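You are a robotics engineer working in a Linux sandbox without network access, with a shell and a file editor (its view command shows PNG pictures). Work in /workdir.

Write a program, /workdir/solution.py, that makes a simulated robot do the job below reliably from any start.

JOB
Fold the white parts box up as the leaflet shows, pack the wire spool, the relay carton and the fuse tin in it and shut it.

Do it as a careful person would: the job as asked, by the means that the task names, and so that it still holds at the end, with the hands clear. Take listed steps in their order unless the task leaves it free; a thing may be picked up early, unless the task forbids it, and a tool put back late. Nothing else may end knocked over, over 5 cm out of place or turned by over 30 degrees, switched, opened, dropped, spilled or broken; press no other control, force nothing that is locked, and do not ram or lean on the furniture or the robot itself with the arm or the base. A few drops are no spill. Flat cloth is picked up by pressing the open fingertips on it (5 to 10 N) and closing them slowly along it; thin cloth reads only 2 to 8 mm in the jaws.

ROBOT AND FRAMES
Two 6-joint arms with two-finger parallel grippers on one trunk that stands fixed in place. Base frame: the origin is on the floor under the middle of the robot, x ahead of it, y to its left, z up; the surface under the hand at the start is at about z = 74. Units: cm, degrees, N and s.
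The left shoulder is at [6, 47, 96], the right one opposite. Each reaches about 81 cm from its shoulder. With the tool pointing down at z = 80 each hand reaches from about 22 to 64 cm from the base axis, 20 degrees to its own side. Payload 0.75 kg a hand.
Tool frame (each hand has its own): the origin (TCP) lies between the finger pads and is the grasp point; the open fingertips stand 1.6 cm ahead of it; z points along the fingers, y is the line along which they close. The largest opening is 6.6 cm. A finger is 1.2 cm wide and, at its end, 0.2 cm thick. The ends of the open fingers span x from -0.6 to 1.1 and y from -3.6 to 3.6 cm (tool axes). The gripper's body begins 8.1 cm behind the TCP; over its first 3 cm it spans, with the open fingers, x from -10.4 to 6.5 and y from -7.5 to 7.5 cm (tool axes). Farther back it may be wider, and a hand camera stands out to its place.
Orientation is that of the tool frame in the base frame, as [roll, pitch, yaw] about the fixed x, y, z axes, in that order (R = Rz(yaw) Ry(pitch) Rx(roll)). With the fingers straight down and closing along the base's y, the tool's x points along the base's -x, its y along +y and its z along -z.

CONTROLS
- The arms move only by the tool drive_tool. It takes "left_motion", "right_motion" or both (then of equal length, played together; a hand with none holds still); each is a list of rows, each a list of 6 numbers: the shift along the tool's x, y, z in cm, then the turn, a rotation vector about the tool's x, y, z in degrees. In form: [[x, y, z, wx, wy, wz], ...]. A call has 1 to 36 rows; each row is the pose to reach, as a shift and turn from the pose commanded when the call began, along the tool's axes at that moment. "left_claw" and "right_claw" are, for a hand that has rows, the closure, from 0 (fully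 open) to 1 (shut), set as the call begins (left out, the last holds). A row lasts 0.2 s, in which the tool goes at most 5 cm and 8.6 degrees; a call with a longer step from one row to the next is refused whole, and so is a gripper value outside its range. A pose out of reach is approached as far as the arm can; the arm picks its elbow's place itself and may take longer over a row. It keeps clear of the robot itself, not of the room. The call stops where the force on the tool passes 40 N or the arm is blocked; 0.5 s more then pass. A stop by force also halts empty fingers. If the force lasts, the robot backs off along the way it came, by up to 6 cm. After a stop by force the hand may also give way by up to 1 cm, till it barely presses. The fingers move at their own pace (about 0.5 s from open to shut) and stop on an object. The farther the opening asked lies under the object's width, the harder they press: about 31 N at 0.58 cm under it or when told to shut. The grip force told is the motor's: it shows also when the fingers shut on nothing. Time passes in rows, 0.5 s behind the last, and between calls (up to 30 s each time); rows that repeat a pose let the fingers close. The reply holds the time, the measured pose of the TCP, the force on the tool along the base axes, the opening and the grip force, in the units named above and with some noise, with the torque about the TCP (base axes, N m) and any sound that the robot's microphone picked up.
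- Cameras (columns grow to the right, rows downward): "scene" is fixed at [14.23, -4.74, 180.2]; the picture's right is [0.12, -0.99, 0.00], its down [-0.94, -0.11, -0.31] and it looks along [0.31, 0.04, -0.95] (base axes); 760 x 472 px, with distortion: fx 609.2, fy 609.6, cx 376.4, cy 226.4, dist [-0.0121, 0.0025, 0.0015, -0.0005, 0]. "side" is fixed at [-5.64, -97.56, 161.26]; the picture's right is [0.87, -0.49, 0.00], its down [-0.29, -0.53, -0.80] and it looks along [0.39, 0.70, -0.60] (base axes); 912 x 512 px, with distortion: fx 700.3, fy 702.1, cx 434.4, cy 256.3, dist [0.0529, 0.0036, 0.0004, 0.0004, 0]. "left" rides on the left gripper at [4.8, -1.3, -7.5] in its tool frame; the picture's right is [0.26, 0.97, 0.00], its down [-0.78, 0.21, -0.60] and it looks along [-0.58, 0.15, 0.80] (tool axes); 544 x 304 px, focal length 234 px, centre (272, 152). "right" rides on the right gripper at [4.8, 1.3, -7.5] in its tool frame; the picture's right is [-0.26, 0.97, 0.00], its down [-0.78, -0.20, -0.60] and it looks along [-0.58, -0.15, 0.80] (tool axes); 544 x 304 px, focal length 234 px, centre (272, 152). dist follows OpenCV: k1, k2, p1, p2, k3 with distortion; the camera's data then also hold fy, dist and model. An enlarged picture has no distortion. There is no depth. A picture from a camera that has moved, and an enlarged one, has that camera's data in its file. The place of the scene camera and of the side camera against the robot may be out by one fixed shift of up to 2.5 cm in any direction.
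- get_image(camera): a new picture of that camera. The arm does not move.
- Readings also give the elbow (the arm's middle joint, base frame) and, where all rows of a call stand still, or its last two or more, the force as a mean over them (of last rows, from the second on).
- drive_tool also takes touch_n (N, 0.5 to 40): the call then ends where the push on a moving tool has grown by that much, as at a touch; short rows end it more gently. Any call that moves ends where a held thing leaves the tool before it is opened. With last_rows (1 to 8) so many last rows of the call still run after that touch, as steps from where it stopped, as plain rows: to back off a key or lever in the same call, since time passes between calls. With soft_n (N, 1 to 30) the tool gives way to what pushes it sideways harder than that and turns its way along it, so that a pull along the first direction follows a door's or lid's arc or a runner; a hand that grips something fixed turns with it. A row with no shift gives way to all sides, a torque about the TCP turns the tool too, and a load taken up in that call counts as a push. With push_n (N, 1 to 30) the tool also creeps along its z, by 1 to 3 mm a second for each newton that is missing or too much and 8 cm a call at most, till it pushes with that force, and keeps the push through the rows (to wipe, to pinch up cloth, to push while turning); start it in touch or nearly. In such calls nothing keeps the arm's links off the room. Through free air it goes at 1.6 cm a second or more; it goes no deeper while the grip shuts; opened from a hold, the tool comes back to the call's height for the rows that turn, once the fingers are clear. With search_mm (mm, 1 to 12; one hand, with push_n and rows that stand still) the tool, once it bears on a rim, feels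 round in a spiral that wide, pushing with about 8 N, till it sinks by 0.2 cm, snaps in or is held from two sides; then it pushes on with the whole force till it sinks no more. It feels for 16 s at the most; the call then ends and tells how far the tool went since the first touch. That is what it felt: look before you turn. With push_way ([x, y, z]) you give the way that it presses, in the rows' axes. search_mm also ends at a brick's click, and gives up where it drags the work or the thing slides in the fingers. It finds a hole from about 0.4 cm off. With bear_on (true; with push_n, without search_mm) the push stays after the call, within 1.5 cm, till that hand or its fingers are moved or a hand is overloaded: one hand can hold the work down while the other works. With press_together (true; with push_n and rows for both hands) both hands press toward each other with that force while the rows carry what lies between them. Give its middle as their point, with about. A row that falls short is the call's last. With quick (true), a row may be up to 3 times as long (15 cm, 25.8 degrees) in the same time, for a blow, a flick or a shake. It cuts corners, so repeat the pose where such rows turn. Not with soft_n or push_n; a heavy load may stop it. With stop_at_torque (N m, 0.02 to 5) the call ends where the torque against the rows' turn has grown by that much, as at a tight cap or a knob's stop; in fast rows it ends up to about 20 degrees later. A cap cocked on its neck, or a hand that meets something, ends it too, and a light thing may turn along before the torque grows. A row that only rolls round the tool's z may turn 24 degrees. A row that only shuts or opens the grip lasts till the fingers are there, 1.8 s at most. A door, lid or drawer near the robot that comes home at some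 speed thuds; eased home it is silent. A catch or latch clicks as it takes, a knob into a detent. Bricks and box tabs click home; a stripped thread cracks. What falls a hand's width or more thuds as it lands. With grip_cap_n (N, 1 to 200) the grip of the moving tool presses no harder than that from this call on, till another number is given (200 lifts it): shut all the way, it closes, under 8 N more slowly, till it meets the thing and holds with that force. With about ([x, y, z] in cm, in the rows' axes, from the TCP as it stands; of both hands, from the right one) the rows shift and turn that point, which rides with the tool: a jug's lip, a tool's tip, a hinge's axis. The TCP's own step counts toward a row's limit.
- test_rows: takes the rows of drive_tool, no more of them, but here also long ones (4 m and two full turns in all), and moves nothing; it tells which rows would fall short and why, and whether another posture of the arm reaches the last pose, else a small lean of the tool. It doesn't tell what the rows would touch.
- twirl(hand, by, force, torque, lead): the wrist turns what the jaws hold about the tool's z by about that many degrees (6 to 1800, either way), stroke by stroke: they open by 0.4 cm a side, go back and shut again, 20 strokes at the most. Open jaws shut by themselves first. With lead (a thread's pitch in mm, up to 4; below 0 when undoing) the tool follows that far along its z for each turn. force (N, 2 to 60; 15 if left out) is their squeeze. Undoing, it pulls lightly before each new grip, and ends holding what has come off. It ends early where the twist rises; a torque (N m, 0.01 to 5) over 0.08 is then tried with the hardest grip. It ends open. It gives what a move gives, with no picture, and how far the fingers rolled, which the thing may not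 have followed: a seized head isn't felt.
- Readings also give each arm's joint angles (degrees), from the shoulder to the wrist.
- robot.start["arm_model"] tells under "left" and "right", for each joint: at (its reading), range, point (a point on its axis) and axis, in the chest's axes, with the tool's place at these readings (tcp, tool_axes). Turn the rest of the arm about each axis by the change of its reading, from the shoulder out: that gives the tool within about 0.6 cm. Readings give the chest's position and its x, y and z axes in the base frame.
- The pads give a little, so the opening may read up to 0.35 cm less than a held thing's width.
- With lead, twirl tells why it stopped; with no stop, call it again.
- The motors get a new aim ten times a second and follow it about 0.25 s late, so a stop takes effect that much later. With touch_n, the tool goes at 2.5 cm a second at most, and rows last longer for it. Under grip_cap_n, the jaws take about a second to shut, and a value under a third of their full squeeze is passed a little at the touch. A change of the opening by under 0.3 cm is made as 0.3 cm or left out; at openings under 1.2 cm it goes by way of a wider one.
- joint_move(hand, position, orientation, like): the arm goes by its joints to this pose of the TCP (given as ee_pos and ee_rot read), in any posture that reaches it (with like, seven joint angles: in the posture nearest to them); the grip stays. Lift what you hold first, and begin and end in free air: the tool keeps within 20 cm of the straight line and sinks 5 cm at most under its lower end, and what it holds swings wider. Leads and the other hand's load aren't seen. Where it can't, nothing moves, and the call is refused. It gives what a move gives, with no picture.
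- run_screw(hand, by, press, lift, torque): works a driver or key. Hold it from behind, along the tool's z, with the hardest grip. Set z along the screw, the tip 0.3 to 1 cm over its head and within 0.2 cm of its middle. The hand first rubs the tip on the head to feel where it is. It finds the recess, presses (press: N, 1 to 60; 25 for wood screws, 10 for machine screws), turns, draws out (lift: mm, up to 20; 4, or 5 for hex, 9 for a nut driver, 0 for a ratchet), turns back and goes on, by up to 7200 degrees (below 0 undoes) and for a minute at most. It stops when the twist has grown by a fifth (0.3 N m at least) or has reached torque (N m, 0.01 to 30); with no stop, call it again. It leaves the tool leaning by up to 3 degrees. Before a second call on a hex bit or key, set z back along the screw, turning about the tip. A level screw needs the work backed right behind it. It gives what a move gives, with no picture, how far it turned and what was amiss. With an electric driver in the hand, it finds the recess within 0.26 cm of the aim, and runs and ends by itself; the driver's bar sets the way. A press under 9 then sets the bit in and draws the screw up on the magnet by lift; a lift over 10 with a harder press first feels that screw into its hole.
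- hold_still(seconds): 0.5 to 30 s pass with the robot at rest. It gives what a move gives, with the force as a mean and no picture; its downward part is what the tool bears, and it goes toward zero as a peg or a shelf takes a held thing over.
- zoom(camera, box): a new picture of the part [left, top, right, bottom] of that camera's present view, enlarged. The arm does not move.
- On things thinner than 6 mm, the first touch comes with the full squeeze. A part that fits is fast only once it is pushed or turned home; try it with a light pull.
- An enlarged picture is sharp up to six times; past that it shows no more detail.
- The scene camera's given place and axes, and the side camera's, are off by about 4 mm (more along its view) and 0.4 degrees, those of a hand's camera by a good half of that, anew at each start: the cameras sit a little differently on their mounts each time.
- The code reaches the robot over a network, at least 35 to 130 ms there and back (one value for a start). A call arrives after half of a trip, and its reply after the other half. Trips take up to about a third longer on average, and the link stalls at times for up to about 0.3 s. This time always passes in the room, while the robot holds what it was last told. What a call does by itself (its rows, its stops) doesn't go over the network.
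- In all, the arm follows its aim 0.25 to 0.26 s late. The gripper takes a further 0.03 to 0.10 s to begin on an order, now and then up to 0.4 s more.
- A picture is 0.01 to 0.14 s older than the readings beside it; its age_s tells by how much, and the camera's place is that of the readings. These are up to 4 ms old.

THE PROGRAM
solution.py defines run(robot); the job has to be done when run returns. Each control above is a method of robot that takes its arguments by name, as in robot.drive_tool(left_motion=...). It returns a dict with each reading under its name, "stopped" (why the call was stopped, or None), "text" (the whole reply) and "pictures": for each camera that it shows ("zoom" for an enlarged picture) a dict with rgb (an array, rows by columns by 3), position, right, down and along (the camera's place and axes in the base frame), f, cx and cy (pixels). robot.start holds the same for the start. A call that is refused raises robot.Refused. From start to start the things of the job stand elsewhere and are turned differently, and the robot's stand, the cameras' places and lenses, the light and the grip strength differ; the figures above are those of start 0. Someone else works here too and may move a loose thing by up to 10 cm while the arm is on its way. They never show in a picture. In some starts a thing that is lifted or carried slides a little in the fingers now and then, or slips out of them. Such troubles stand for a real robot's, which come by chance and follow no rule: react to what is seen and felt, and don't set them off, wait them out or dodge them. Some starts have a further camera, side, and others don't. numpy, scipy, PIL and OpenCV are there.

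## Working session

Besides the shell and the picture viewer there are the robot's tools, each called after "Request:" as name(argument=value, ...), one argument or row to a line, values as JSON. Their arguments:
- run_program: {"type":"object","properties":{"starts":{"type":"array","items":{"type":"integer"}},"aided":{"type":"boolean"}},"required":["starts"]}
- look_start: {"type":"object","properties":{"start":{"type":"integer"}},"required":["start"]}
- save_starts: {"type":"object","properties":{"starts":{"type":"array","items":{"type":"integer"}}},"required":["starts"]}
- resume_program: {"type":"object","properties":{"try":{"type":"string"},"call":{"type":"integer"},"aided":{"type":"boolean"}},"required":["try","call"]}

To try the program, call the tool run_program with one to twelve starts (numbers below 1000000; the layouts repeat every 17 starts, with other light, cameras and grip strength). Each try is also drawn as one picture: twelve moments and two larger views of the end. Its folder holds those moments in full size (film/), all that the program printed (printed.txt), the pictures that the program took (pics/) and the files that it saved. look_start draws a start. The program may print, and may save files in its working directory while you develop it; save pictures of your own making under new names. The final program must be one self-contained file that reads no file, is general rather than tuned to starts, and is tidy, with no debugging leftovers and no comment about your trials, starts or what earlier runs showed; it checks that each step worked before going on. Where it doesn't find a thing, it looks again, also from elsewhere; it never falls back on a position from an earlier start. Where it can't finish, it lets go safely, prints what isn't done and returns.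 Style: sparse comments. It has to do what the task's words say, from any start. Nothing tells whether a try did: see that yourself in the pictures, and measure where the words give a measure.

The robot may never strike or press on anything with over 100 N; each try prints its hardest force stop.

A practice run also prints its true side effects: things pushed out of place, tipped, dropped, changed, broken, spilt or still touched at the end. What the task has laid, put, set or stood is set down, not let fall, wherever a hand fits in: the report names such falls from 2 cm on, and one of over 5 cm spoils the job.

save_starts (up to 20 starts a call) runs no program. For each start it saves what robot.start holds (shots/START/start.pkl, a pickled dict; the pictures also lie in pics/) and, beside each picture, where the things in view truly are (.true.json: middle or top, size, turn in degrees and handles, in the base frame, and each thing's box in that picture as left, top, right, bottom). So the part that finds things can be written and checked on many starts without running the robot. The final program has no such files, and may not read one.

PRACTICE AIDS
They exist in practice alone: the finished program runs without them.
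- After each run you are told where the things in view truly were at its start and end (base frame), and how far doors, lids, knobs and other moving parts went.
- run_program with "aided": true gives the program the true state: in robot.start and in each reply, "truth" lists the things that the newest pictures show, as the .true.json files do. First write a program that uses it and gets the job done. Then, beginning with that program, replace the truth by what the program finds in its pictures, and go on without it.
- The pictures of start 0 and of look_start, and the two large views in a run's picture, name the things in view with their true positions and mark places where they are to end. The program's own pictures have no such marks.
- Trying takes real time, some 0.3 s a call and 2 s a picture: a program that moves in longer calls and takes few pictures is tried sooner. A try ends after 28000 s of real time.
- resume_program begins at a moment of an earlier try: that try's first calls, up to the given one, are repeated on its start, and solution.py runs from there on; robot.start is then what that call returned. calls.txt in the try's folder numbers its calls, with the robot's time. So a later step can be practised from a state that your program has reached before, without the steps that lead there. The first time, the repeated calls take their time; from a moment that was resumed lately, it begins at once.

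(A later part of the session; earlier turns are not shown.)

View /workdir/v/m.png

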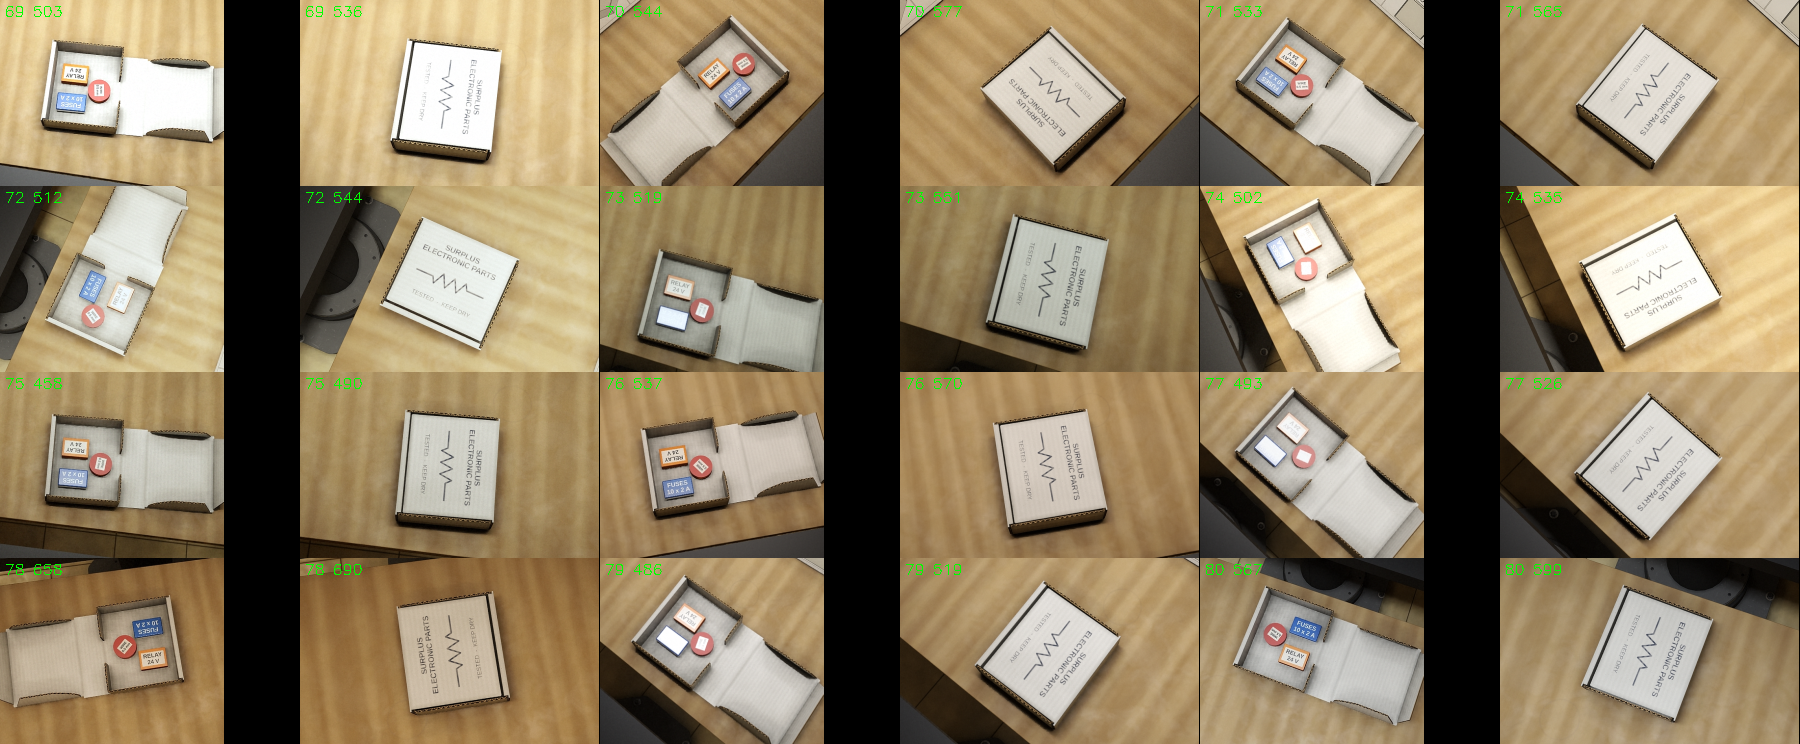

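```bash
cd /workdir; for s in 70 76 78 80; do echo "## $s"; cat runs/064_start$s/printed.txt | cut -c1-200; grep -n "joint_move" runs/064_start$s/calls.txt | cut -d: -f2 | tr '\n' ';'; echo; done; sed -n 200,204p runs/064_start70/calls.txt; ls runs/064_start70/pics | grep png | sed 's/.png//' | tr '\n' ' '; cat runs/064_start70/pics/577_zoom.json | head -30
```

```text
## 70
Trying again: the move was stopped: stopped in row 1 (left hand): the force on the tool passed its limit at 44 N (the readings are from after the stop); the commanded pose is now the measured one.
Trying again: the move was stopped: stopped in row 31 (right hand): the force on the tool passed its limit at 40 N (the readings are from after the stop); the commanded pose is now the measured one.
The box is folded, packed and shut.
1 2.0 s joint_move;2 3.5 s joint_move;300 661.0 s joint_move;305 670.0 s joint_move;352 788.1 s joint_move;357 797.1 s joint_move;
## 76
Trying again: the move was stopped: stopped in row 26 (left hand): the force on the tool passed its limit at 40 N (the readings are from after the stop); the commanded pose is now the measured one.
The box is folded, packed and shut.
1 1.9 s joint_move;2 3.6 s joint_move;361 769.3 s joint_move;365 776.8 s joint_move;
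## 78
Trying again: the fuse tin was not grasped well.
Trying again: the side could not be picked up.
Trying again: the side could not be picked up.
The box is folded, packed and shut.
1 1.9 s joint_move;2 3.6 s joint_move;77 162.7 s joint_move;82 171.4 s joint_move;219 447.2 s joint_move;224 456.5 s joint_move;307 621.1 s joint_move;312 630.2 s joint_move;
## 80
Trying again: the wing is not in the fingers.
Trying again: the wing is not in the fingers.
The box is folded, packed and shut.
1 1.9 s joint_move;2 3.5 s joint_move;371 819.1 s joint_move;376 828.1 s joint_move;387 868.0 s joint_move;392 877.2 s joint_move;
200 444.7 s drive_tool
201 445.9 s drive_tool
202 447.4 s drive_tool
203 448.4 s drive_tool
204 448.5 s zoom
000_left 000_right 000_scene 000_side 003_scene 007_left 011_left 015_left 018_left 022_left 026_left 030_left 036_right 040_right 044_right 047_right 051_right 055_right 059_right 062_scene 063_zoom 067_zoom 068_zoom 072_left 085_left 089_zoom 094_zoom 097_zoom 102_zoom 111_zoom 113_right 123_zoom 125_right 135_zoom 137_right 142_zoom 144_right 150_zoom 154_zoom 163_zoom 165_right 174_zoom 177_right 186_zoom 188_right 193_zoom 195_right 204_zoom 206_right 216_zoom 218_right 220_zoom 222_right 233_zoom 235_right 241_zoom 243_right 252_zoom 254_right 262_zoom 265_right 278_zoom 293_zoom 298_zoom 300_left 310_zoom 312_left 314_zoom 316_left 326_zoom 328_left 331_zoom 333_left 350_zoom 357_zoom 359_left 367_zoom 369_left 378_zoom 380_left 387_zoom 389_left 405_zoom 418_zoom 420_left 430_zoom 432_left 433_zoom 442_zoom 444_left 451_zoom 453_left 459_zoom 461_left 467_zoom 470_left 481_left 484_zoom 485_zoom 488_right 493_right 504_right 507_zoom 510_right 522_right 525_zoom 526_zoom 529_right 540_right 543_zoom 544_zoom 556_zoom 558_left 563_zoom 565_right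 576_zoom 577_zoom {"position": [8.32, 22.52, 176.95], "right": [-0.7183, -0.6958, 0.0], "down": [-0.6466, 0.6675, -0.3692], "along": [0.2569, -0.2652, -0.9294], "f": 1634.7, "cx": 502.1, "cy": 145.8, "age_s": 0.111}
```

```bash
cd /workdir; ls runs/064_start78/pics | grep png | sed 's/.png//' | sed -n 24,100p | tr '\n' ' '; echo; ls runs/064_start80/pics | grep png | sed 's/.png//' | sed -n 66,100p | tr '\n' ' '; echo; sed -n 340,395p runs/064_start80/calls.txt | tr '\n' ';'; echo; sed -n 335,362p runs/064_start76/calls.txt | tr '\n' ';'; echo; sed -n 280,358p runs/064_start70/calls.txt | tr '\n' ';'
```

```text
072_right 085_right 089_right 104_zoom 105_zoom 106_zoom 110_zoom 115_zoom 118_zoom 122_zoom 132_zoom 134_left 143_zoom 145_left 154_zoom 157_left 162_zoom 164_left 170_zoom 174_zoom 183_zoom 185_left 194_zoom 196_left 205_zoom 207_left 216_zoom 218_left 227_zoom 229_left 238_zoom 240_left 248_zoom 251_left 262_zoom 266_zoom 270_zoom 278_zoom 280_left 289_zoom 291_left 300_zoom 302_left 310_zoom 312_left 321_zoom 323_left 332_zoom 334_left 342_zoom 344_left 356_zoom 359_zoom 363_zoom 372_zoom 374_left 378_zoom 380_left 388_zoom 390_left 400_zoom 402_left 404_zoom 406_left 416_zoom 418_left 424_zoom 426_left 434_zoom 436_left 445_zoom 447_left 459_zoom 474_zoom 479_zoom 481_right 491_zoom 
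311_zoom 326_zoom 331_zoom 333_left 343_zoom 345_left 347_zoom 349_left 359_zoom 361_left 364_zoom 366_left 374_zoom 376_left 385_zoom 387_left 395_zoom 397_left 405_zoom 407_left 425_zoom 442_zoom 449_zoom 461_zoom 463_left 473_zoom 475_left 476_zoom 485_zoom 487_left 494_zoom 496_left 503_zoom 505_left 510_zoom 
340 724.6 s hold_still;341 724.7 s get_image;342 727.3 s drive_tool;343 730.1 s drive_tool;344 734.5 s drive_tool;345 738.1 s hold_still;346 738.9 s drive_tool;347 739.9 s drive_tool;348 742.2 s drive_tool;349 742.3 s zoom;350 743.5 s hold_still;351 743.6 s get_image;352 745.9 s drive_tool;353 750.1 s drive_tool;354 758.0 s drive_tool;355 760.0 s drive_tool;356 770.5 s hold_still;357 775.0 s drive_tool;358 775.1 s zoom;359 776.3 s hold_still;360 776.4 s get_image;361 783.0 s drive_tool;362 786.4 s drive_tool;363 788.4 s drive_tool;364 791.8 s drive_tool;365 799.2 s drive_tool;366 800.6 s drive_tool;367 811.2 s hold_still;368 812.2 s drive_tool;369 813.2 s drive_tool;370 818.3 s drive_tool;371 819.1 s joint_move;372 820.1 s drive_tool;373 821.1 s drive_tool;374 822.1 s drive_tool;375 827.2 s drive_tool;376 828.1 s joint_move;377 828.2 s zoom;378 848.5 s drive_tool;379 849.6 s drive_tool;380 850.8 s drive_tool;381 854.6 s drive_tool;382 857.3 s drive_tool;383 860.9 s drive_tool;384 861.9 s drive_tool;385 862.9 s drive_tool;386 867.1 s drive_tool;387 868.0 s joint_move;388 869.0 s drive_tool;389 870.0 s drive_tool;390 871.2 s drive_tool;391 876.4 s drive_tool;392 877.2 s joint_move;393 877.2 s zoom;394 890.3 s drive_tool;395 892.0 s drive_tool;
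335 698.3 s drive_tool;336 701.9 s hold_still;337 702.7 s drive_tool;338 703.6 s drive_tool;339 705.8 s drive_tool;340 705.9 s zoom;341 707.0 s hold_still;342 707.1 s get_image;343 709.4 s drive_tool;344 713.8 s drive_tool;345 721.6 s drive_tool;346 723.4 s drive_tool;347 734.0 s hold_still;348 738.4 s drive_tool;349 738.4 s zoom;350 739.5 s hold_still;351 739.6 s get_image;352 745.1 s drive_tool;353 749.1 s drive_tool;354 751.2 s drive_tool;355 754.8 s drive_tool;356 760.5 s drive_tool;357 761.5 s drive_tool;358 762.5 s drive_tool;359 763.5 s drive_tool;360 768.5 s drive_tool;361 769.3 s joint_move;362 770.2 s drive_tool;
280 628.2 s drive_tool;281 629.8 s drive_tool;282 631.0 s drive_tool;283 631.2 s zoom;284 632.4 s hold_still;285 632.5 s get_image;286 636.4 s drive_tool;287 637.4 s drive_tool;288 637.5 s zoom;289 638.7 s hold_still;290 638.9 s get_image;291 641.9 s drive_tool;292 645.4 s drive_tool;293 649.3 s drive_tool;294 653.0 s hold_still;295 653.8 s drive_tool;296 654.9 s drive_tool;297 655.9 s drive_tool;298 657.1 s drive_tool;299 660.2 s drive_tool;300 661.0 s joint_move;301 662.1 s drive_tool;302 663.1 s drive_tool;303 664.1 s drive_tool;304 669.2 s drive_tool;305 670.0 s joint_move;306 670.1 s zoom;307 678.2 s drive_tool;308 679.3 s drive_tool;309 680.5 s drive_tool;310 683.2 s drive_tool;311 684.2 s drive_tool;312 684.3 s zoom;313 685.5 s hold_still;314 685.6 s get_image;315 688.5 s drive_tool;316 692.0 s drive_tool;317 695.5 s drive_tool;318 699.1 s hold_still;319 700.5 s drive_tool;320 701.5 s drive_tool;321 703.5 s drive_tool;322 703.7 s zoom;323 704.9 s hold_still;324 705.0 s get_image;325 707.4 s drive_tool;326 710.3 s drive_tool;327 714.8 s drive_tool;328 718.4 s hold_still;329 719.3 s drive_tool;330 720.3 s drive_tool;331 722.6 s drive_tool;332 722.7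 s zoom;333 723.9 s hold_still;334 724.0 s get_image;335 726.5 s drive_tool;336 730.8 s drive_tool;337 738.7 s drive_tool;338 740.5 s drive_tool;339 751.1 s hold_still;340 755.6 s drive_tool;341 755.7 s zoom;342 756.9 s hold_still;343 757.0 s get_image;344 763.3 s drive_tool;345 767.3 s drive_tool;346 769.5 s drive_tool;347 773.0 s drive_tool;348 779.7 s drive_tool;349 780.7 s drive_tool;350 781.7 s drive_tool;351 787.2 s drive_tool;352 788.1 s joint_move;353 789.1 s drive_tool;354 790.2 s drive_tool;355 791.2 s drive_tool;356 796.3 s drive_tool;357 797.1 s joint_move;358 797.3 s zoom;
```

```bash
cd /workdir; echo 'STATE=[]' > src/y_state.py; dev/mk; cat dev/tp.py; cat dev/sd.py; python3 dev/mont.py 064_start80 4 440 1.0 405 407 425 442 449 461 463 473
```

```text
#!/usr/bin/env python3
"""tp RUN_startN a b: tips in the box frame"""
import sys,pickle,glob,numpy as np,types
sys.path.insert(0,'/workdir/dev')
np.set_printoptions(precision=2,suppress=True,linewidth=200)
G={}; exec(''.join(open(f).read() for f in sorted(glob.glob('/workdir/src/[a-d]_*.py'))),G); G['DEBUG']=False
T,marks=pickle.load(open(glob.glob('/workdir/runs/'+sys.argv[1]+'*')[0]+'/trace.pkl','rb'))
def arm(name,s):
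    a=G['Arm'].__new__(G['Arm']); a.name=name; a.side=1 if name=='left' else -1; a.sign=np.array([-1,1,1,-1,1,-1]) if name=='left' else np.ones(6); a.shoulder=np.array([6,47.0*a.side,96])
    for k,v in s.items(): setattr(a,k,v)
    return a
for n in range(int(sys.argv[2]),int(sys.argv[3])+1):
    c,S=T[n-1]
    if c not in('drive_tool','hold_still','joint_move'): continue
    I=np.linalg.inv(S['box']); s=f"{n}"
    for tag,name in zip('FR',('right','left') if S['lid_left'] else ('left','right')):
        a=arm(name,S[name]); s+=f" {tag}:{(I@a.tip())[:3,3]} g{(I@a.goal)[:3,3]} F{(I[:3,:3]@a.force).round(0)} o{a.opening}"
    print(s.replace('  ',' ').replace('  ',' '))
#!/usr/bin/env python3
"""sd RUN_startN COLS n...: side pictures cropped around the box"""
import sys,pickle,glob,cv2,numpy as np
sys.path.insert(0,'/workdir/dev')
from mont import mont,gam
P=pickle.load(open(glob.glob('/workdir/runs/'+sys.argv[1]+'*')[0]+'/log.pkl','rb')); ims=[];lab=[]
for a in sys.argv[3:]:
    lo,_,hi=a.partition('-'); lo=int(lo); hi=int(hi or lo)
    for p in P:
        if lo<=p['n']<=hi and p['cam'] in('side','scene') and not p['zoom']:
            q=p['pic']; B=p['arms']['box']; d=np.array(B[:3,3])+[0,0,4]-q['position']; u=q['cx']+q['f']*d@q['right']/(d@q['along']); v=q['cy']+q['f']*d@q['down']/(d@q['along'])
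            u,v=int(u),int(v); im=q['rgb'][max(v-85,0):v+75,max(u-110,0):u+110,::-1]
            ims.append(cv2.resize(np.ascontiguousarray(im),None,fx=3,fy=3,interpolation=cv2.INTER_CUBIC)); lab.append(f"{p['n']} {p['cam']}")
mont(ims,int(sys.argv[2]),660,labels=lab); print(len(ims))
```

View /workdir/v/m.png

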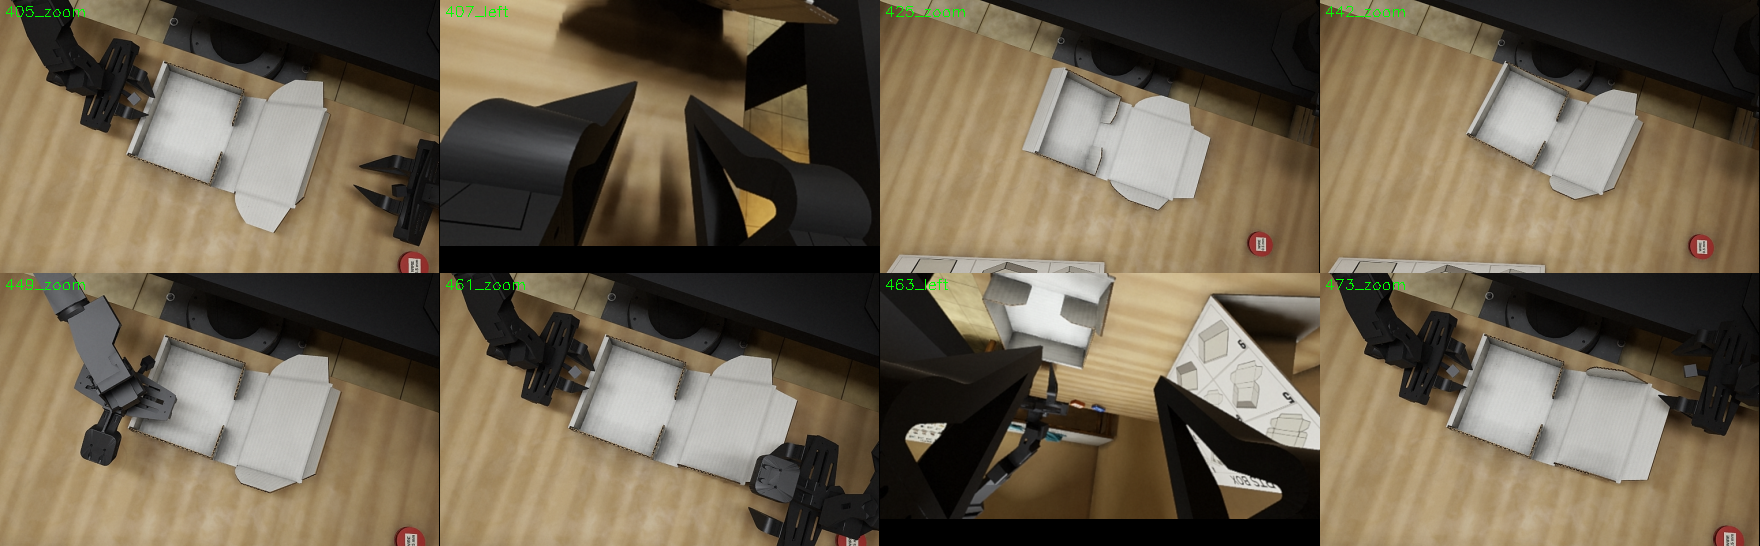

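Request:
run_program(
  starts=[70,76,78,80,81,82,83,84],
  aided=true,
)

```text
start 70: the program ran to its end; ended at 1162 s after 487 calls; force stops 0; side effects: none; picture: runs/065_start70/film.png
truly, at the start (base frame, cm): white parts box middle [38.8, -8.7, 74.1], turned 14.0 degrees; wire spool middle [36.4, 41.0, 74.9], turned 26.0 degrees; white parts box inside top [38.8, -8.5, 74.3], turned 14.0 degrees; relay carton middle [58.1, -28.0, 74.9], turned -153.0 degrees; fuse tin middle [38.9, -44.9, 74.8], turned -76.0 degrees; white parts box lid middle [34.0, 10.9, 74.1], turned to 0.0 degrees (shut 90.0, open 0.0); white parts box back wall middle [36.4, 1.4, 74.1], turned to -0.0 degrees (shut 90.0, open 0.0); white parts box inner wall middle [42.7, -24.5, 74.1], turned to -0.0 degrees (shut 90.0, open 0.0); white parts box wall top middle [42.0, -21.6, 74.1], turned to -0.0 degrees (shut 90.0, open 0.0); white parts box left lid wing middle [24.0, 8.8, 74.1], turned to 0.0 degrees (shut 90.0, open 0.0); white parts box left front ear middle [30.3, -21.3, 74.1], turned to -0.0 degrees (shut 90.0, open 0.0); white parts box front wall middle [41.3, -18.7, 74.1], turned to -0.0 degrees (shut 90.0, open 0.0); white parts box lid flap middle [31.8, 19.9, 74.1], turned to 0.0 degrees (shut 90.0, open 0.0); white parts box right lid wing middle [43.9, 13.6, 74.1], turned to 0.0 degrees (shut 90.0, open 0.0); white parts box left back ear middle [25.4, -1.4, 74.1], turned to 0.0 degrees (shut 90.0, open 0.0); white parts box right back ear middle [47.4, 4.0, 74.1], turned to 0.0 degrees (shut 90.0, open 0.0)
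truly, at the end (base frame, cm): white parts box middle [36.9, 2.9, 74.1], turned -2.0 degrees; relay carton middle [40.2, 5.7, 75.2], turned -93.0 degrees
truly, parts that move: white parts box lid turns from 90 (shut) to 0 (open) degrees: 0 at the start, -2.6 to 93.1 on the way, 93.1 at the end; white parts box back wall turns from 90 (shut) to 0 (open) degrees: -0 at the start, -1.2 to 90.5 on the way, 87.7 at the end; white parts box inner wall turns from 90 (shut) to 0 (open) degrees: -0 at the start, -0 to 125.3 on the way, 94.2 at the end; white parts box wall top turns from 90 (shut) to 0 (open) degrees: -0 at the start, -0 to 87.3 on the way, 85 at the end; white parts box left lid wing turns from 90 (shut) to 0 (open) degrees: 0 at the start, 0 to 167 on the way, 100 at the end; white parts box left front ear turns from 90 (shut) to 0 (open) degrees: -0 at the start, -36.9 to 147.8 on the way, 89.6 at the end; white parts box front wall turns from 90 (shut) to 0 (open) degrees: -0 at the start, -0.3 to 90.5 on the way, 89.5 at the end; white parts box lid flap turns from 90 (shut) to 0 (open) degrees: 0 at the start, -28.6 to 111.1 on the way, 86.7 at the end
Trying again: the relay carton was not grasped well.

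start 76: the program ran to its end; ended at 1149 s after 490 calls; force stops 0; side effects: none; picture: runs/065_start76/film.png
truly, at the start (base frame, cm): white parts box middle [38.9, 2.6, 74.1], turned -152.0 degrees; wire spool middle [32.5, 34.1, 74.9], turned 35.0 degrees; white parts box inside top [39.0, 2.4, 74.3], turned -152.0 degrees; relay carton middle [34.8, -32.6, 74.9], turned -77.0 degrees; fuse tin middle [46.2, -38.2, 74.8], turned -31.0 degrees; white parts box right lid wing middle [39.6, -20.3, 74.1], turned to 0.0 degrees (shut 90.0, open 0.0); white parts box lid middle [48.4, -15.1, 74.1], turned to 0.0 degrees (shut 90.0, open 0.0); white parts box front wall middle [34.0, 11.7, 74.1], turned to -0.0 degrees (shut 90.0, open 0.0); white parts box wall top middle [32.6, 14.3, 74.1], turned to -0.0 degrees (shut 90.0, open 0.0); white parts box right back ear middle [33.8, -11.8, 74.1], turned to 0.0 degrees (shut 90.0, open 0.0); white parts box inner wall middle [31.2, 16.9, 74.1], turned to -0.0 degrees (shut 90.0, open 0.0); white parts box lid flap middle [52.8, -23.4, 74.1], turned to 0.0 degrees (shut 90.0, open 0.0); white parts box back wall middle [43.8, -6.5, 74.1], turned to -0.0 degrees (shut 90.0, open 0.0); white parts box right front ear middle [24.1, 6.3, 74.1], turned to -0.0 degrees (shut 90.0, open 0.0); white parts box left front ear middle [44.0, 17.0, 74.1], turned to -0.0 degrees (shut 90.0, open 0.0); white parts box right side middle [28.9, -2.8, 74.1], turned to -0.0 degrees (shut 90.0, open 0.0)
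truly, at the end (base frame, cm): white parts box middle [37.1, -1.8, 74.1], turned -178.0 degrees; relay carton middle [40.0, 0.3, 75.2], turned 93.0 degrees; fuse tin middle [33.5, -0.2, 75.1], turned -88.0 degrees
truly, parts that move: white parts box right lid wing turns from 90 (shut) to 0 (open) degrees: 0 at the start, 0 to 165.3 on the way, 99 at the end; white parts box lid turns from 90 (shut) to 0 (open) degrees: 0 at the start, -2.2 to 91.1 on the way, 91.1 at the end; white parts box front wall turns from 90 (shut) to 0 (open) degrees: -0 at the start, -0.3 to 90.6 on the way, 89.5 at the end; white parts box wall top turns from 90 (shut) to 0 (open) degrees: -0 at the start, -0 to 88.9 on the way, 85.5 at the end; white parts box right back ear turns from 90 (shut) to 0 (open) degrees: 0 at the start, -31.7 to 150.5 on the way, 89.7 at the end; white parts box inner wall turns from 90 (shut) to 0 (open) degrees: -0 at the start, -0 to 125.9 on the way, 93.7 at the end; white parts box lid flap turns from 90 (shut) to 0 (open) degrees: 0 at the start, -29.4 to 111.3 on the way, 89 at the end; white parts box back wall turns from 90 (shut) to 0 (open) degrees: -0 at the start, -1 to 90.5 on the way, 89.2 at the end

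start 78: the program ran to its end; ended at 1124 s after 482 calls; force stops 0; side effects: none; picture: runs/065_start78/film.png
truly, at the start (base frame, cm): white parts box middle [44.1, 5.5, 74.1], turned 142.0 degrees; wire spool middle [44.9, 34.0, 74.9], turned 123.0 degrees; white parts box inside top [44.0, 5.3, 74.3], turned 142.0 degrees; relay carton middle [36.0, -32.2, 74.9], turned -89.0 degrees; fuse tin middle [52.8, -27.8, 74.8], turned -84.0 degrees; white parts box right side middle [35.2, 12.4, 74.1], turned to -0.0 degrees (shut 90.0, open 0.0); white parts box right front ear middle [41.5, 20.5, 74.1], turned to -0.0 degrees (shut 90.0, open 0.0); white parts box front wall middle [50.5, 13.6, 74.1], turned to -0.0 degrees (shut 90.0, open 0.0); white parts box wall top middle [52.3, 16.0, 74.1], turned to -0.0 degrees (shut 90.0, open 0.0); white parts box right back ear middle [28.9, 4.3, 74.1], turned to 0.0 degrees (shut 90.0, open 0.0); white parts box inner wall middle [54.1, 18.3, 74.1], turned to -0.0 degrees (shut 90.0, open 0.0); white parts box back wall middle [37.8, -2.7, 74.1], turned to -0.0 degrees (shut 90.0, open 0.0); white parts box left side middle [53.0, -1.5, 74.1], turned to -0.0 degrees (shut 90.0, open 0.0); white parts box left front ear middle [59.3, 6.6, 74.1], turned to -0.0 degrees (shut 90.0, open 0.0); white parts box lid middle [31.7, -10.4, 74.1], turned to 0.0 degrees (shut 90.0, open 0.0); white parts box lid flap middle [26.0, -17.8, 74.1], turned to 0.0 degrees (shut 90.0, open 0.0)
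truly, at the end (base frame, cm): white parts box middle [37.0, -2.8, 74.1], turned -178.0 degrees; relay carton middle [40.0, -0.7, 75.2], turned 91.0 degrees; fuse tin middle [33.3, -0.2, 75.1], turned -88.0 degrees
truly, parts that move: white parts box right side turns from 90 (shut) to 0 (open) degrees: -0 at the start, -0 to 146.9 on the way, 89.4 at the end; white parts box right front ear turns from 90 (shut) to 0 (open) degrees: -0 at the start, -28.1 to 147.5 on the way, 89.6 at the end; white parts box front wall turns from 90 (shut) to 0 (open) degrees: -0 at the start, -0.2 to 90.6 on the way, 89.5 at the end; white parts box wall top turns from 90 (shut) to 0 (open) degrees: -0 at the start, -0 to 87.7 on the way, 85.4 at the end; white parts box right back ear turns from 90 (shut) to 0 (open) degrees: 0 at the start, -28.1 to 150.3 on the way, 89.5 at the end; white parts box inner wall turns from 90 (shut) to 0 (open) degrees: -0 at the start, -0 to 125.3 on the way, 93.8 at the end; white parts box back wall turns from 90 (shut) to 0 (open) degrees: -0 at the start, -1.2 to 90.5 on the way, 87.7 at the end; white parts box left side turns from 90 (shut) to 0 (open) degrees: -0 at the start, -0 to 142.3 on the way, 89.4 at the end

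start 80: the program ran to its end; ended at 1279 s after 543 calls; force stops 0; side effects: none; picture: runs/065_start80/film.png
truly, at the start (base frame, cm): white parts box middle [39.7, -2.2, 74.1], turned -13.0 degrees; wire spool middle [35.5, 46.5, 74.9], turned -85.0 degrees; white parts box inside top [39.8, -2.0, 74.3], turned -13.0 degrees; relay carton middle [48.9, -31.9, 74.9], turned 145.0 degrees; fuse tin middle [38.4, -30.1, 74.8], turned -8.0 degrees; white parts box left back ear middle [31.0, 10.3, 74.1], turned to 0.0 degrees (shut 90.0, open 0.0); white parts box left lid wing middle [34.3, 20.0, 74.1], turned to 0.0 degrees (shut 90.0, open 0.0); white parts box back wall middle [42.0, 7.9, 74.1], turned to -0.0 degrees (shut 90.0, open 0.0); white parts box inner wall middle [36.1, -18.1, 74.1], turned to -0.0 degrees (shut 90.0, open 0.0); white parts box wall top middle [36.8, -15.2, 74.1], turned to -0.0 degrees (shut 90.0, open 0.0); white parts box left side middle [28.7, 0.3, 74.1], turned to -0.0 degrees (shut 90.0, open 0.0); white parts box lid middle [44.2, 17.4, 74.1], turned to 0.0 degrees (shut 90.0, open 0.0); white parts box front wall middle [37.4, -12.3, 74.1], turned to -0.0 degrees (shut 90.0, open 0.0); white parts box right front ear middle [48.5, -14.7, 74.1], turned to -0.0 degrees (shut 90.0, open 0.0); white parts box left front ear middle [26.4, -9.7, 74.1], turned to -0.0 degrees (shut 90.0, open 0.0); white parts box lid flap middle [46.3, 26.5, 74.1], turned to 0.0 degrees (shut 90.0, open 0.0)
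truly, at the end (base frame, cm): white parts box middle [36.8, 2.9, 74.1], turned 0.0 degrees; relay carton middle [39.6, 6.0, 75.2], turned 89.0 degrees
truly, parts that move: white parts box left back ear turns from 90 (shut) to 0 (open) degrees: 0 at the start, -27.2 to 147.4 on the way, 89.4 at the end; white parts box left lid wing turns from 90 (shut) to 0 (open) degrees: 0 at the start, 0 to 167.8 on the way, 100 at the end; white parts box back wall turns from 90 (shut) to 0 (open) degrees: -0 at the start, -1.1 to 90.5 on the way, 87.6 at the end; white parts box inner wall turns from 90 (shut) to 0 (open) degrees: -0 at the start, -0 to 126.4 on the way, 89.8 at the end; white parts box wall top turns from 90 (shut) to 0 (open) degrees: -0 at the start, -0 to 89.8 on the way, 89.4 at the end; white parts box left side turns from 90 (shut) to 0 (open) degrees: -0 at the start, -0 to 146 on the way, 89.3 at the end; white parts box lid turns from 90 (shut) to 0 (open) degrees: 0 at the start, -3.7 to 92.3 on the way, 92.3 at the end; white parts box front wall turns from 90 (shut) to 0 (open) degrees: -0 at the start, -0.2 to 90.5 on the way, 89.5 at the end
Trying again: the wing is not in the fingers.

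start 81: the program ran to its end; ended at 1293 s after 521 calls; force stops 0; side effects: none; picture: runs/065_start81/film.png
truly, at the start (base frame, cm): white parts box middle [47.3, 9.4, 74.1], turned 171.0 degrees; wire spool middle [34.9, 31.3, 74.9], turned 156.0 degrees; white parts box inside top [47.3, 9.2, 74.3], turned 171.0 degrees; relay carton middle [43.9, -31.9, 74.9], turned 57.0 degrees; fuse tin middle [29.6, -38.1, 74.8], turned -82.0 degrees; white parts box right lid wing middle [34.0, -9.2, 74.1], turned to 0.0 degrees (shut 90.0, open 0.0); white parts box lid middle [44.1, -10.5, 74.1], turned to 0.0 degrees (shut 90.0, open 0.0); white parts box right side middle [36.1, 11.2, 74.1], turned to -0.0 degrees (shut 90.0, open 0.0); white parts box lid flap middle [42.7, -19.7, 74.1], turned to 0.0 degrees (shut 90.0, open 0.0); white parts box right back ear middle [34.5, 1.0, 74.1], turned to 0.0 degrees (shut 90.0, open 0.0); white parts box back wall middle [45.7, -0.8, 74.1], turned to -0.0 degrees (shut 90.0, open 0.0); white parts box right front ear middle [37.7, 21.3, 74.1], turned to -0.0 degrees (shut 90.0, open 0.0); white parts box left lid wing middle [54.2, -12.4, 74.1], turned to 0.0 degrees (shut 90.0, open 0.0); white parts box front wall middle [48.9, 19.6, 74.1], turned to -0.0 degrees (shut 90.0, open 0.0); white parts box wall top middle [49.4, 22.5, 74.1], turned to -0.0 degrees (shut 90.0, open 0.0); white parts box inner wall middle [49.9, 25.5, 74.1], turned to -0.0 degrees (shut 90.0, open 0.0)
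truly, at the end (base frame, cm): white parts box middle [36.6, -2.2, 74.1], turned 180.0 degrees; relay carton middle [39.6, -0.4, 75.2], turned -89.0 degrees; fuse tin middle [33.1, -0.1, 75.1], turned 90.0 degrees
truly, parts that move: white parts box right lid wing turns from 90 (shut) to 0 (open) degrees: 0 at the start, -0.2 to 165.7 on the way, 99.2 at the end; white parts box lid turns from 90 (shut) to 0 (open) degrees: 0 at the start, -0.2 to 91.4 on the way, 91.4 at the end; white parts box right side turns from 90 (shut) to 0 (open) degrees: -0 at the start, -0 to 149.4 on the way, 89.4 at the end; white parts box lid flap turns from 90 (shut) to 0 (open) degrees: 0 at the start, -28.5 to 110.2 on the way, 88.8 at the end; white parts box right back ear turns from 90 (shut) to 0 (open) degrees: 0 at the start, -38.9 to 149.3 on the way, 89.6 at the end; white parts box back wall turns from 90 (shut) to 0 (open) degrees: -0 at the start, -1.1 to 90.5 on the way, 89.9 at the end; white parts box right front ear turns from 90 (shut) to 0 (open) degrees: -0 at the start, -39 to 147.6 on the way, 89.6 at the end; white parts box left lid wing turns from 90 (shut) to 0 (open) degrees: 0 at the start, -0.2 to 166.3 on the way, 99.4 at the end

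start 82: the program ran to its end; ended at 1567 s after 597 calls; force stops 1, the hardest at 42 N; side effects: none; picture: runs/065_start82/film.png
truly, at the start (base frame, cm): white parts box middle [40.0, 11.0, 74.1], turned -176.0 degrees; wire spool middle [47.2, 37.9, 74.9], turned -88.0 degrees; white parts box inside top [40.0, 10.8, 74.3], turned -176.0 degrees; relay carton middle [46.0, -36.6, 74.9], turned 177.0 degrees; fuse tin middle [34.1, -28.3, 74.8], turned -16.0 degrees; white parts box front wall middle [39.4, 21.3, 74.1], turned to -0.0 degrees (shut 90.0, open 0.0); white parts box wall top middle [39.2, 24.3, 74.1], turned to -0.0 degrees (shut 90.0, open 0.0); white parts box inner wall middle [39.0, 27.2, 74.1], turned to -0.0 degrees (shut 90.0, open 0.0); white parts box right front ear middle [28.1, 20.5, 74.1], turned to -0.0 degrees (shut 90.0, open 0.0); white parts box right side middle [28.7, 10.3, 74.1], turned to -0.0 degrees (shut 90.0, open 0.0); white parts box left front ear middle [50.7, 21.9, 74.1], turned to -0.0 degrees (shut 90.0, open 0.0); white parts box left side middle [51.3, 11.7, 74.1], turned to -0.0 degrees (shut 90.0, open 0.0); white parts box back wall middle [40.7, 0.7, 74.1], turned to -0.0 degrees (shut 90.0, open 0.0); white parts box right back ear middle [29.4, 0.0, 74.1], turned to 0.0 degrees (shut 90.0, open 0.0); white parts box left back ear middle [52.0, 1.5, 74.1], turned to 0.0 degrees (shut 90.0, open 0.0); white parts box right lid wing middle [31.2, -10.1, 74.1], turned to 0.0 degrees (shut 90.0, open 0.0)
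truly, at the end (base frame, cm): white parts box middle [36.4, -2.8, 74.1], turned 179.0 degrees; relay carton middle [39.5, -2.1, 75.2], turned -90.0 degrees; fuse tin middle [32.7, -1.2, 75.1], turned -90.0 degrees
truly, parts that move: white parts box front wall turns from 90 (shut) to 0 (open) degrees: -0 at the start, -0.3 to 90.6 on the way, 89.5 at the end; white parts box wall top turns from 90 (shut) to 0 (open) degrees: -0 at the start, -0 to 94.8 on the way, 92.6 at the end; white parts box inner wall turns from 90 (shut) to 0 (open) degrees: -0 at the start, -0 to 125.5 on the way, 86.6 at the end; white parts box right front ear turns from 90 (shut) to 0 (open) degrees: -0 at the start, -35.3 to 147.8 on the way, 89.6 at the end; white parts box right side turns from 90 (shut) to 0 (open) degrees: -0 at the start, -0 to 148.5 on the way, 89.6 at the end; white parts box left front ear turns from 90 (shut) to 0 (open) degrees: -0 at the start, -15.9 to 148.7 on the way, 89.6 at the end; white parts box left side turns from 90 (shut) to 0 (open) degrees: -0 at the start, -0 to 142.1 on the way, 89.6 at the end; white parts box back wall turns from 90 (shut) to 0 (open) degrees: -0 at the start, -1.2 to 90.5 on the way, 87.8 at the end
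Trying again: the move was stopped: stopped in row 6 (right hand): the force on the tool changed by as much as was asked; the commanded pose now lies on the row's line, as far along as the tool got.
Trying again: the move was stopped: stopped in row 1 (right hand): the force on the tool passed its limit at 42 N (the readings are from after the stop); the commanded pose is now the measured one.
Trying again: the wing is not in the fingers.
Trying again: the box moved under the hand.
Trying again: the box was lost from view.

start 83: the program ran to its end; ended at 1195 s after 518 calls; force stops 0; side effects: none; picture: runs/065_start83/film.png
truly, at the start (base frame, cm): white parts box middle [33.2, 4.6, 74.1], turned -153.0 degrees; wire spool middle [34.4, 33.5, 74.9], turned 31.0 degrees; white parts box inside top [33.2, 4.5, 74.3], turned -153.0 degrees; relay carton middle [35.0, -34.3, 74.9], turned -81.0 degrees; fuse tin middle [52.2, -35.6, 74.8], turned -78.0 degrees; white parts box front wall middle [28.5, 13.8, 74.1], turned to -0.0 degrees (shut 90.0, open 0.0); white parts box wall top middle [27.1, 16.5, 74.1], turned to -0.0 degrees (shut 90.0, open 0.0); white parts box left front ear middle [38.6, 18.9, 74.1], turned to -0.0 degrees (shut 90.0, open 0.0); white parts box left side middle [43.2, 9.8, 74.1], turned to -0.0 degrees (shut 90.0, open 0.0); white parts box inner wall middle [25.8, 19.1, 74.1], turned to -0.0 degrees (shut 90.0, open 0.0); white parts box right front ear middle [18.4, 8.6, 74.1], turned to -0.0 degrees (shut 90.0, open 0.0); white parts box right side middle [23.1, -0.5, 74.1], turned to -0.0 degrees (shut 90.0, open 0.0); white parts box back wall middle [37.9, -4.5, 74.1], turned to -0.0 degrees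 (shut 90.0, open 0.0); white parts box left back ear middle [47.9, 0.7, 74.1], turned to 0.0 degrees (shut 90.0, open 0.0); white parts box right lid wing middle [33.4, -18.2, 74.1], turned to 0.0 degrees (shut 90.0, open 0.0); white parts box right back ear middle [27.8, -9.6, 74.1], turned to 0.0 degrees (shut 90.0, open 0.0)
truly, at the end (base frame, cm): white parts box middle [37.5, -2.5, 74.1], turned -178.0 degrees; relay carton middle [40.1, -0.1, 75.2], turned -88.0 degrees; fuse tin middle [34.0, -0.3, 75.1], turned 92.0 degrees
truly, parts that move: white parts box front wall turns from 90 (shut) to 0 (open) degrees: -0 at the start, -0.2 to 90.6 on the way, 89.5 at the end; white parts box wall top turns from 90 (shut) to 0 (open) degrees: -0 at the start, -0 to 89.6 on the way, 86.7 at the end; white parts box left front ear turns from 90 (shut) to 0 (open) degrees: -0 at the start, -14.2 to 148.3 on the way, 89.6 at the end; white parts box left side turns from 90 (shut) to 0 (open) degrees: -0 at the start, -0 to 141.5 on the way, 89.7 at the end; white parts box inner wall turns from 90 (shut) to 0 (open) degrees: -0 at the start, -0 to 124.7 on the way, 92.5 at the end; white parts box right front ear turns from 90 (shut) to 0 (open) degrees: -0 at the start, -40.4 to 147.5 on the way, 89.6 at the end; white parts box right side turns from 90 (shut) to 0 (open) degrees: -0 at the start, -0 to 149.8 on the way, 89.6 at the end; white parts box back wall turns from 90 (shut) to 0 (open) degrees: -0 at the start, -1.2 to 90.5 on the way, 87.8 at the end
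Trying again: the relay carton was not grasped well.

start 84: the program ran to its end; ended at 1211 s after 483 calls; force stops 0; side effects: none; picture: runs/065_start84/film.png
truly, at the start (base frame, cm): white parts box middle [41.3, -0.9, 74.1], turned -10.0 degrees; wire spool middle [45.8, 45.9, 74.9], turned 29.0 degrees; white parts box inside top [41.3, -0.8, 74.3], turned -10.0 degrees; relay carton middle [28.3, -32.8, 74.9], turned -157.0 degrees; fuse tin middle [44.1, -28.8, 74.8], turned 63.0 degrees; white parts box left front ear middle [28.4, -9.1, 74.1], turned to -0.0 degrees (shut 90.0, open 0.0); white parts box wall top middle [39.0, -14.0, 74.1], turned to -0.0 degrees (shut 90.0, open 0.0); white parts box inner wall middle [38.5, -16.9, 74.1], turned to -0.0 degrees (shut 90.0, open 0.0); white parts box front wall middle [39.5, -11.1, 74.1], turned to -0.0 degrees (shut 90.0, open 0.0); white parts box left side middle [30.1, 1.0, 74.1], turned to -0.0 degrees (shut 90.0, open 0.0); white parts box right front ear middle [50.7, -12.9, 74.1], turned to -0.0 degrees (shut 90.0, open 0.0); white parts box left back ear middle [31.9, 11.1, 74.1], turned to 0.0 degrees (shut 90.0, open 0.0); white parts box left lid wing middle [34.7, 21.0, 74.1], turned to 0.0 degrees (shut 90.0, open 0.0); white parts box right side middle [52.4, -2.8, 74.1], turned to -0.0 degrees (shut 90.0, open 0.0); white parts box back wall middle [43.0, 9.3, 74.1], turned to -0.0 degrees (shut 90.0, open 0.0); white parts box lid middle [44.7, 18.9, 74.1], turned to 0.0 degrees (shut 90.0, open 0.0)
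truly, at the end (base frame, cm): white parts box middle [37.9, 2.2, 74.1], turned -3.0 degrees; relay carton middle [41.0, 5.0, 75.2], turned -93.0 degrees
truly, parts that move: white parts box left front ear turns from 90 (shut) to 0 (open) degrees: -0 at the start, -32.4 to 147.7 on the way, 89.6 at the end; white parts box wall top turns from 90 (shut) to 0 (open) degrees: -0 at the start, -0 to 89 on the way, 85.8 at the end; white parts box inner wall turns from 90 (shut) to 0 (open) degrees: -0 at the start, -0 to 124.8 on the way, 93.4 at the end; white parts box front wall turns from 90 (shut) to 0 (open) degrees: -0 at the start, -0.3 to 90.6 on the way, 89.5 at the end; white parts box left side turns from 90 (shut) to 0 (open) degrees: -0 at the start, -0 to 147.9 on the way, 89.4 at the end; white parts box right front ear turns from 90 (shut) to 0 (open) degrees: -0 at the start, -17.9 to 147.4 on the way, 89.6 at the end; white parts box left back ear turns from 90 (shut) to 0 (open) degrees: 0 at the start, -32.4 to 148.9 on the way, 89.6 at the end; white parts box left lid wing turns from 90 (shut) to 0 (open) degrees: 0 at the start, -0.3 to 163.9 on the way, 97.9 at the end
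```

```bash
cd /workdir; for s in 80 82; do echo "### $s"; sed -n '/^\[9 /,/^\[13 /p' runs/065_start$s/out.txt | cut -c1-1300; done; for s in 70 76 78 81 83 84; do echo "### $s"; grep -E "^\[(3|9|10|11) " runs/065_start$s/out.txt | cut -c1-400; done
```

```text
### 80
[9 back wall up n324 t681] 329:s69 flap0 | 339:s67 flap5 | 349:s67 flap20 | 359:s69 flap35 | 364 back up: s+=90 wt=86 iw=93 lid=14 flap=36 e[-0.3 -0.1 0.5] F[1 2 2] op 3.15 | 369:s69 bw42 lid1 flap35 | 
[10 wings in n369 t780] !! 374 ['stopped in row 34 (left hand): the held thing left the tool; the commanded pose is now the measured one'] | RETRY 376 the wing is not in the fingers
386:s61R4 bw27 lid1(-2) w+20(0)BAD w-48 flap35(28) | 392:s64 | 406:s69 bw28 lid1 w-85 | 
[11 wings in n406 t897] 418:s72 bw30 lid1 w+88 | 
[12 flap in n418 t940] 419:s71 flap0 | 430:s71 bw0 flap68 | 
[13 wings creased n430 t979] 438:s65 w-105(101) | 
### 82
[9 back wall up n319 t717] 324:s64 flap0 | !! 329 ['stopped in row 1 (right hand): the force on the tool passed its limit at 42 N (the readings are from after the stop); the comman | RETRY 329 the move was stopped: stopped in row 1 (right hand): the force on the tool passed its limit at 42 N (the readings are from after the stop); the commanded pose is now the measured one
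340:s56R4 bw-3 lid7(0) w+0 w--2 flap0(14)BAD | 348:s63 flap2(14)BAD | 358:s65 flap8(24)BAD | 368:s64 flap5(38)BAD | 378:s65 flap45(42) | 383 back up: tilt 2 iw=92 lid=12 flap=42 e[-0.3 -0 0.1] F[2 2 1] op 2.98 | 388:s58R4 bw47 lid-7(0) flap75(42)BAD | 
[10 wings in n388 t872] !! 393 ['stopped in row 31 (right hand): the held thing left the tool; the commanded pose is now the measured one'] | RETRY 395 the wing is not in the fingers
405:s50R4 e0.7 bw45 lid-7(-2) w+0 w-42(33) | 411:s30R12 e0.7 | 425:s49R12 e0.6 bw39 lid-8 w-80(85) | RETRY 425 the box moved under the hand
435:s41R12 e0.7 bw45 lid-5(19)BAD w+0 flap32(-4)BAD | 441:s00R12 e9.0 BADPOSE | RETRY 441 the box was lost from view
449:s53R12 e0.4 bw46(32)BAD lid-4(19)BAD w+15(1)BAD flap15(-4)BAD | 463:s58R4 bw45 lid-2 w-85 | 
[11 wings in n463 t1132] 474:s66 bw42 lid-1 w+88 | 
[12 flap in n474 t1181] 475:s66 flap0(4) | 485:s50R4 e0.8 BADPOSE bw0 flap70(65) | 
[13 wings creased n485 t1219] 493:s49R4 e0.8 w-98 | 
### 70
[3 sides up n118 t257] 122:s93 | 126:s94 | 136:s89 s+0 | 146:s91 s+12 | 156:s89 s+28 | 162:s80 fe+-18 be+-25(-18) s+88 | 
[9 back wall up n287 t623] 292:s68 flap0 | 302:s68 flap15 | 312:s67 flap30 | 317 back up: s-=89 wt=85 iw=94 lid=14 flap=32 e[-0.3 -0.1 0.3] F[0 1 1] op 2.9 | 322:s69 bw43 lid0 flap30 | 
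[10 wings in n322 t702] 334:s63 bw42 lid-1 w-85 | 
[11 wings in n334 t746] 345:s64 bw41 lid0 w+88 | 
### 76
[3 sides up n139 t280] 143:s93 | 147:s95 | 157:s94 s+0 | 167:s92 s+12 | 177:s85 s+30 | 183:s80 fe+-15 be+-18 s+85 | 
[9 back wall up n308 t638] 313:s69 flap0 | 323:s71 flap15 | 333:s69 flap28(31) | 338 back up: s+=91 iw=93 lid=14 flap=32 e[-0.2 0 0.3] F[2 2 0] op 2.94 | 343:s71 bw43 lid0 flap28(32) | 
[10 wings in n343 t713] 355:s64R4 bw42 lid0 w-85 | 
[11 wings in n355 t755] 366:s68 bw36 lid7 w+88 | 
### 78
[3 sides up n132 t272] 136:s71 | 140:s64 | 150:s74 s+0 | 160:s73 s+8 | 170:s73 s+25 | 176:s67 fe+-12 be+-15 s+85 | 
[9 back wall up n301 t628] 306:s70 flap0 | 316:s69 flap15 | 326:s68 flap30 | 331 back up: s-=89 wt=85 iw=94 lid=15 flap=33 e[-0.3 -0.1 0.4] F[2 2 3] op 2.91 | 336:s71 bw43 lid0 flap30 | 
[10 wings in n336 t704] 348:s67 bw42 lid-1 w-88 | 
[11 wings in n348 t747] 359:s70 bw42 lid-1 w+88 | 
### 81
[3 sides up n149 t326] 153:s93 | 157:s94 | 167:s93 s+0 | 177:s93 s+12 | 187:s91 s+28 | 193:s86 fe+-10(-19) be+0(-19)BAD s+88 | 
[9 back wall up n319 t695] 324:s48R12 e0.8 flap2 | 334:s61R12 flap2 | 344:s63 flap2 | 354:s46R12 e0.7 flap8 | 364:s46R12 e0.7 flap25(29) | 369 back up: iw=92 lid=16 flap=30 e[-0.2 -0 0.3] F[1 2 1] op 3.08 | 374:s51R4 e0.6 bw28 lid20(5)BAD flap28 | 
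[10 wings in n374 t829] 386:s61 bw32 lid16 w-88 | 
[11 wings in n386 t879] 397:s65 bw34 lid15 w+88 | 
### 83
[3 sides up n167 t330] 171:s90 | 175:s90 | 185:s93 s+2 | 195:s92 s+12 | 205:s89 s+28 | 211:s82 fe+-10(-20) be+-22 s+90 | 
[9 back wall up n336 t689] 341:s66 flap0 | 351:s67 flap10 | 361:s67 flap28 | 366 back up: tilt 2 s-=89 wt=87 iw=92 lid=13 flap=27 e[-0.2 0 0.1] F[2 3 1] op 3.16 | 371:s67 bw43 lid0 flap28 | 
[10 wings in n371 t764] 383:s69 bw43 lid-1 w-88 | 
[11 wings in n383 t808] 394:s65 e0.4 bw43 lid-1 w+90 | 
### 84
[3 sides up n133 t281] 137:s82 | 141:s88 | 151:s88 s+0 | 161:s86 s+12 | 171:s87 s+25 | 177:s74 fe+-10(-16) be+-5(-16)BAD s+88 | 
[9 back wall up n302 t647] 307:s55R4 flap-2 | 317:s55R4 flap12 | 327:s53R4 flap30 | 332 back up: tilt 2 iw=93 lid=12 flap=31 e[-0.2 0 0.1] F[2 2 1] op 2.95 | 337:s56R4 bw43 lid0 flap30 | 
[10 wings in n337 t732] 349:s57R4 bw41 lid0 w-88 | 
[11 wings in n349 t783] 360:s52R4 bw41 lid-1 w+88 | 
```

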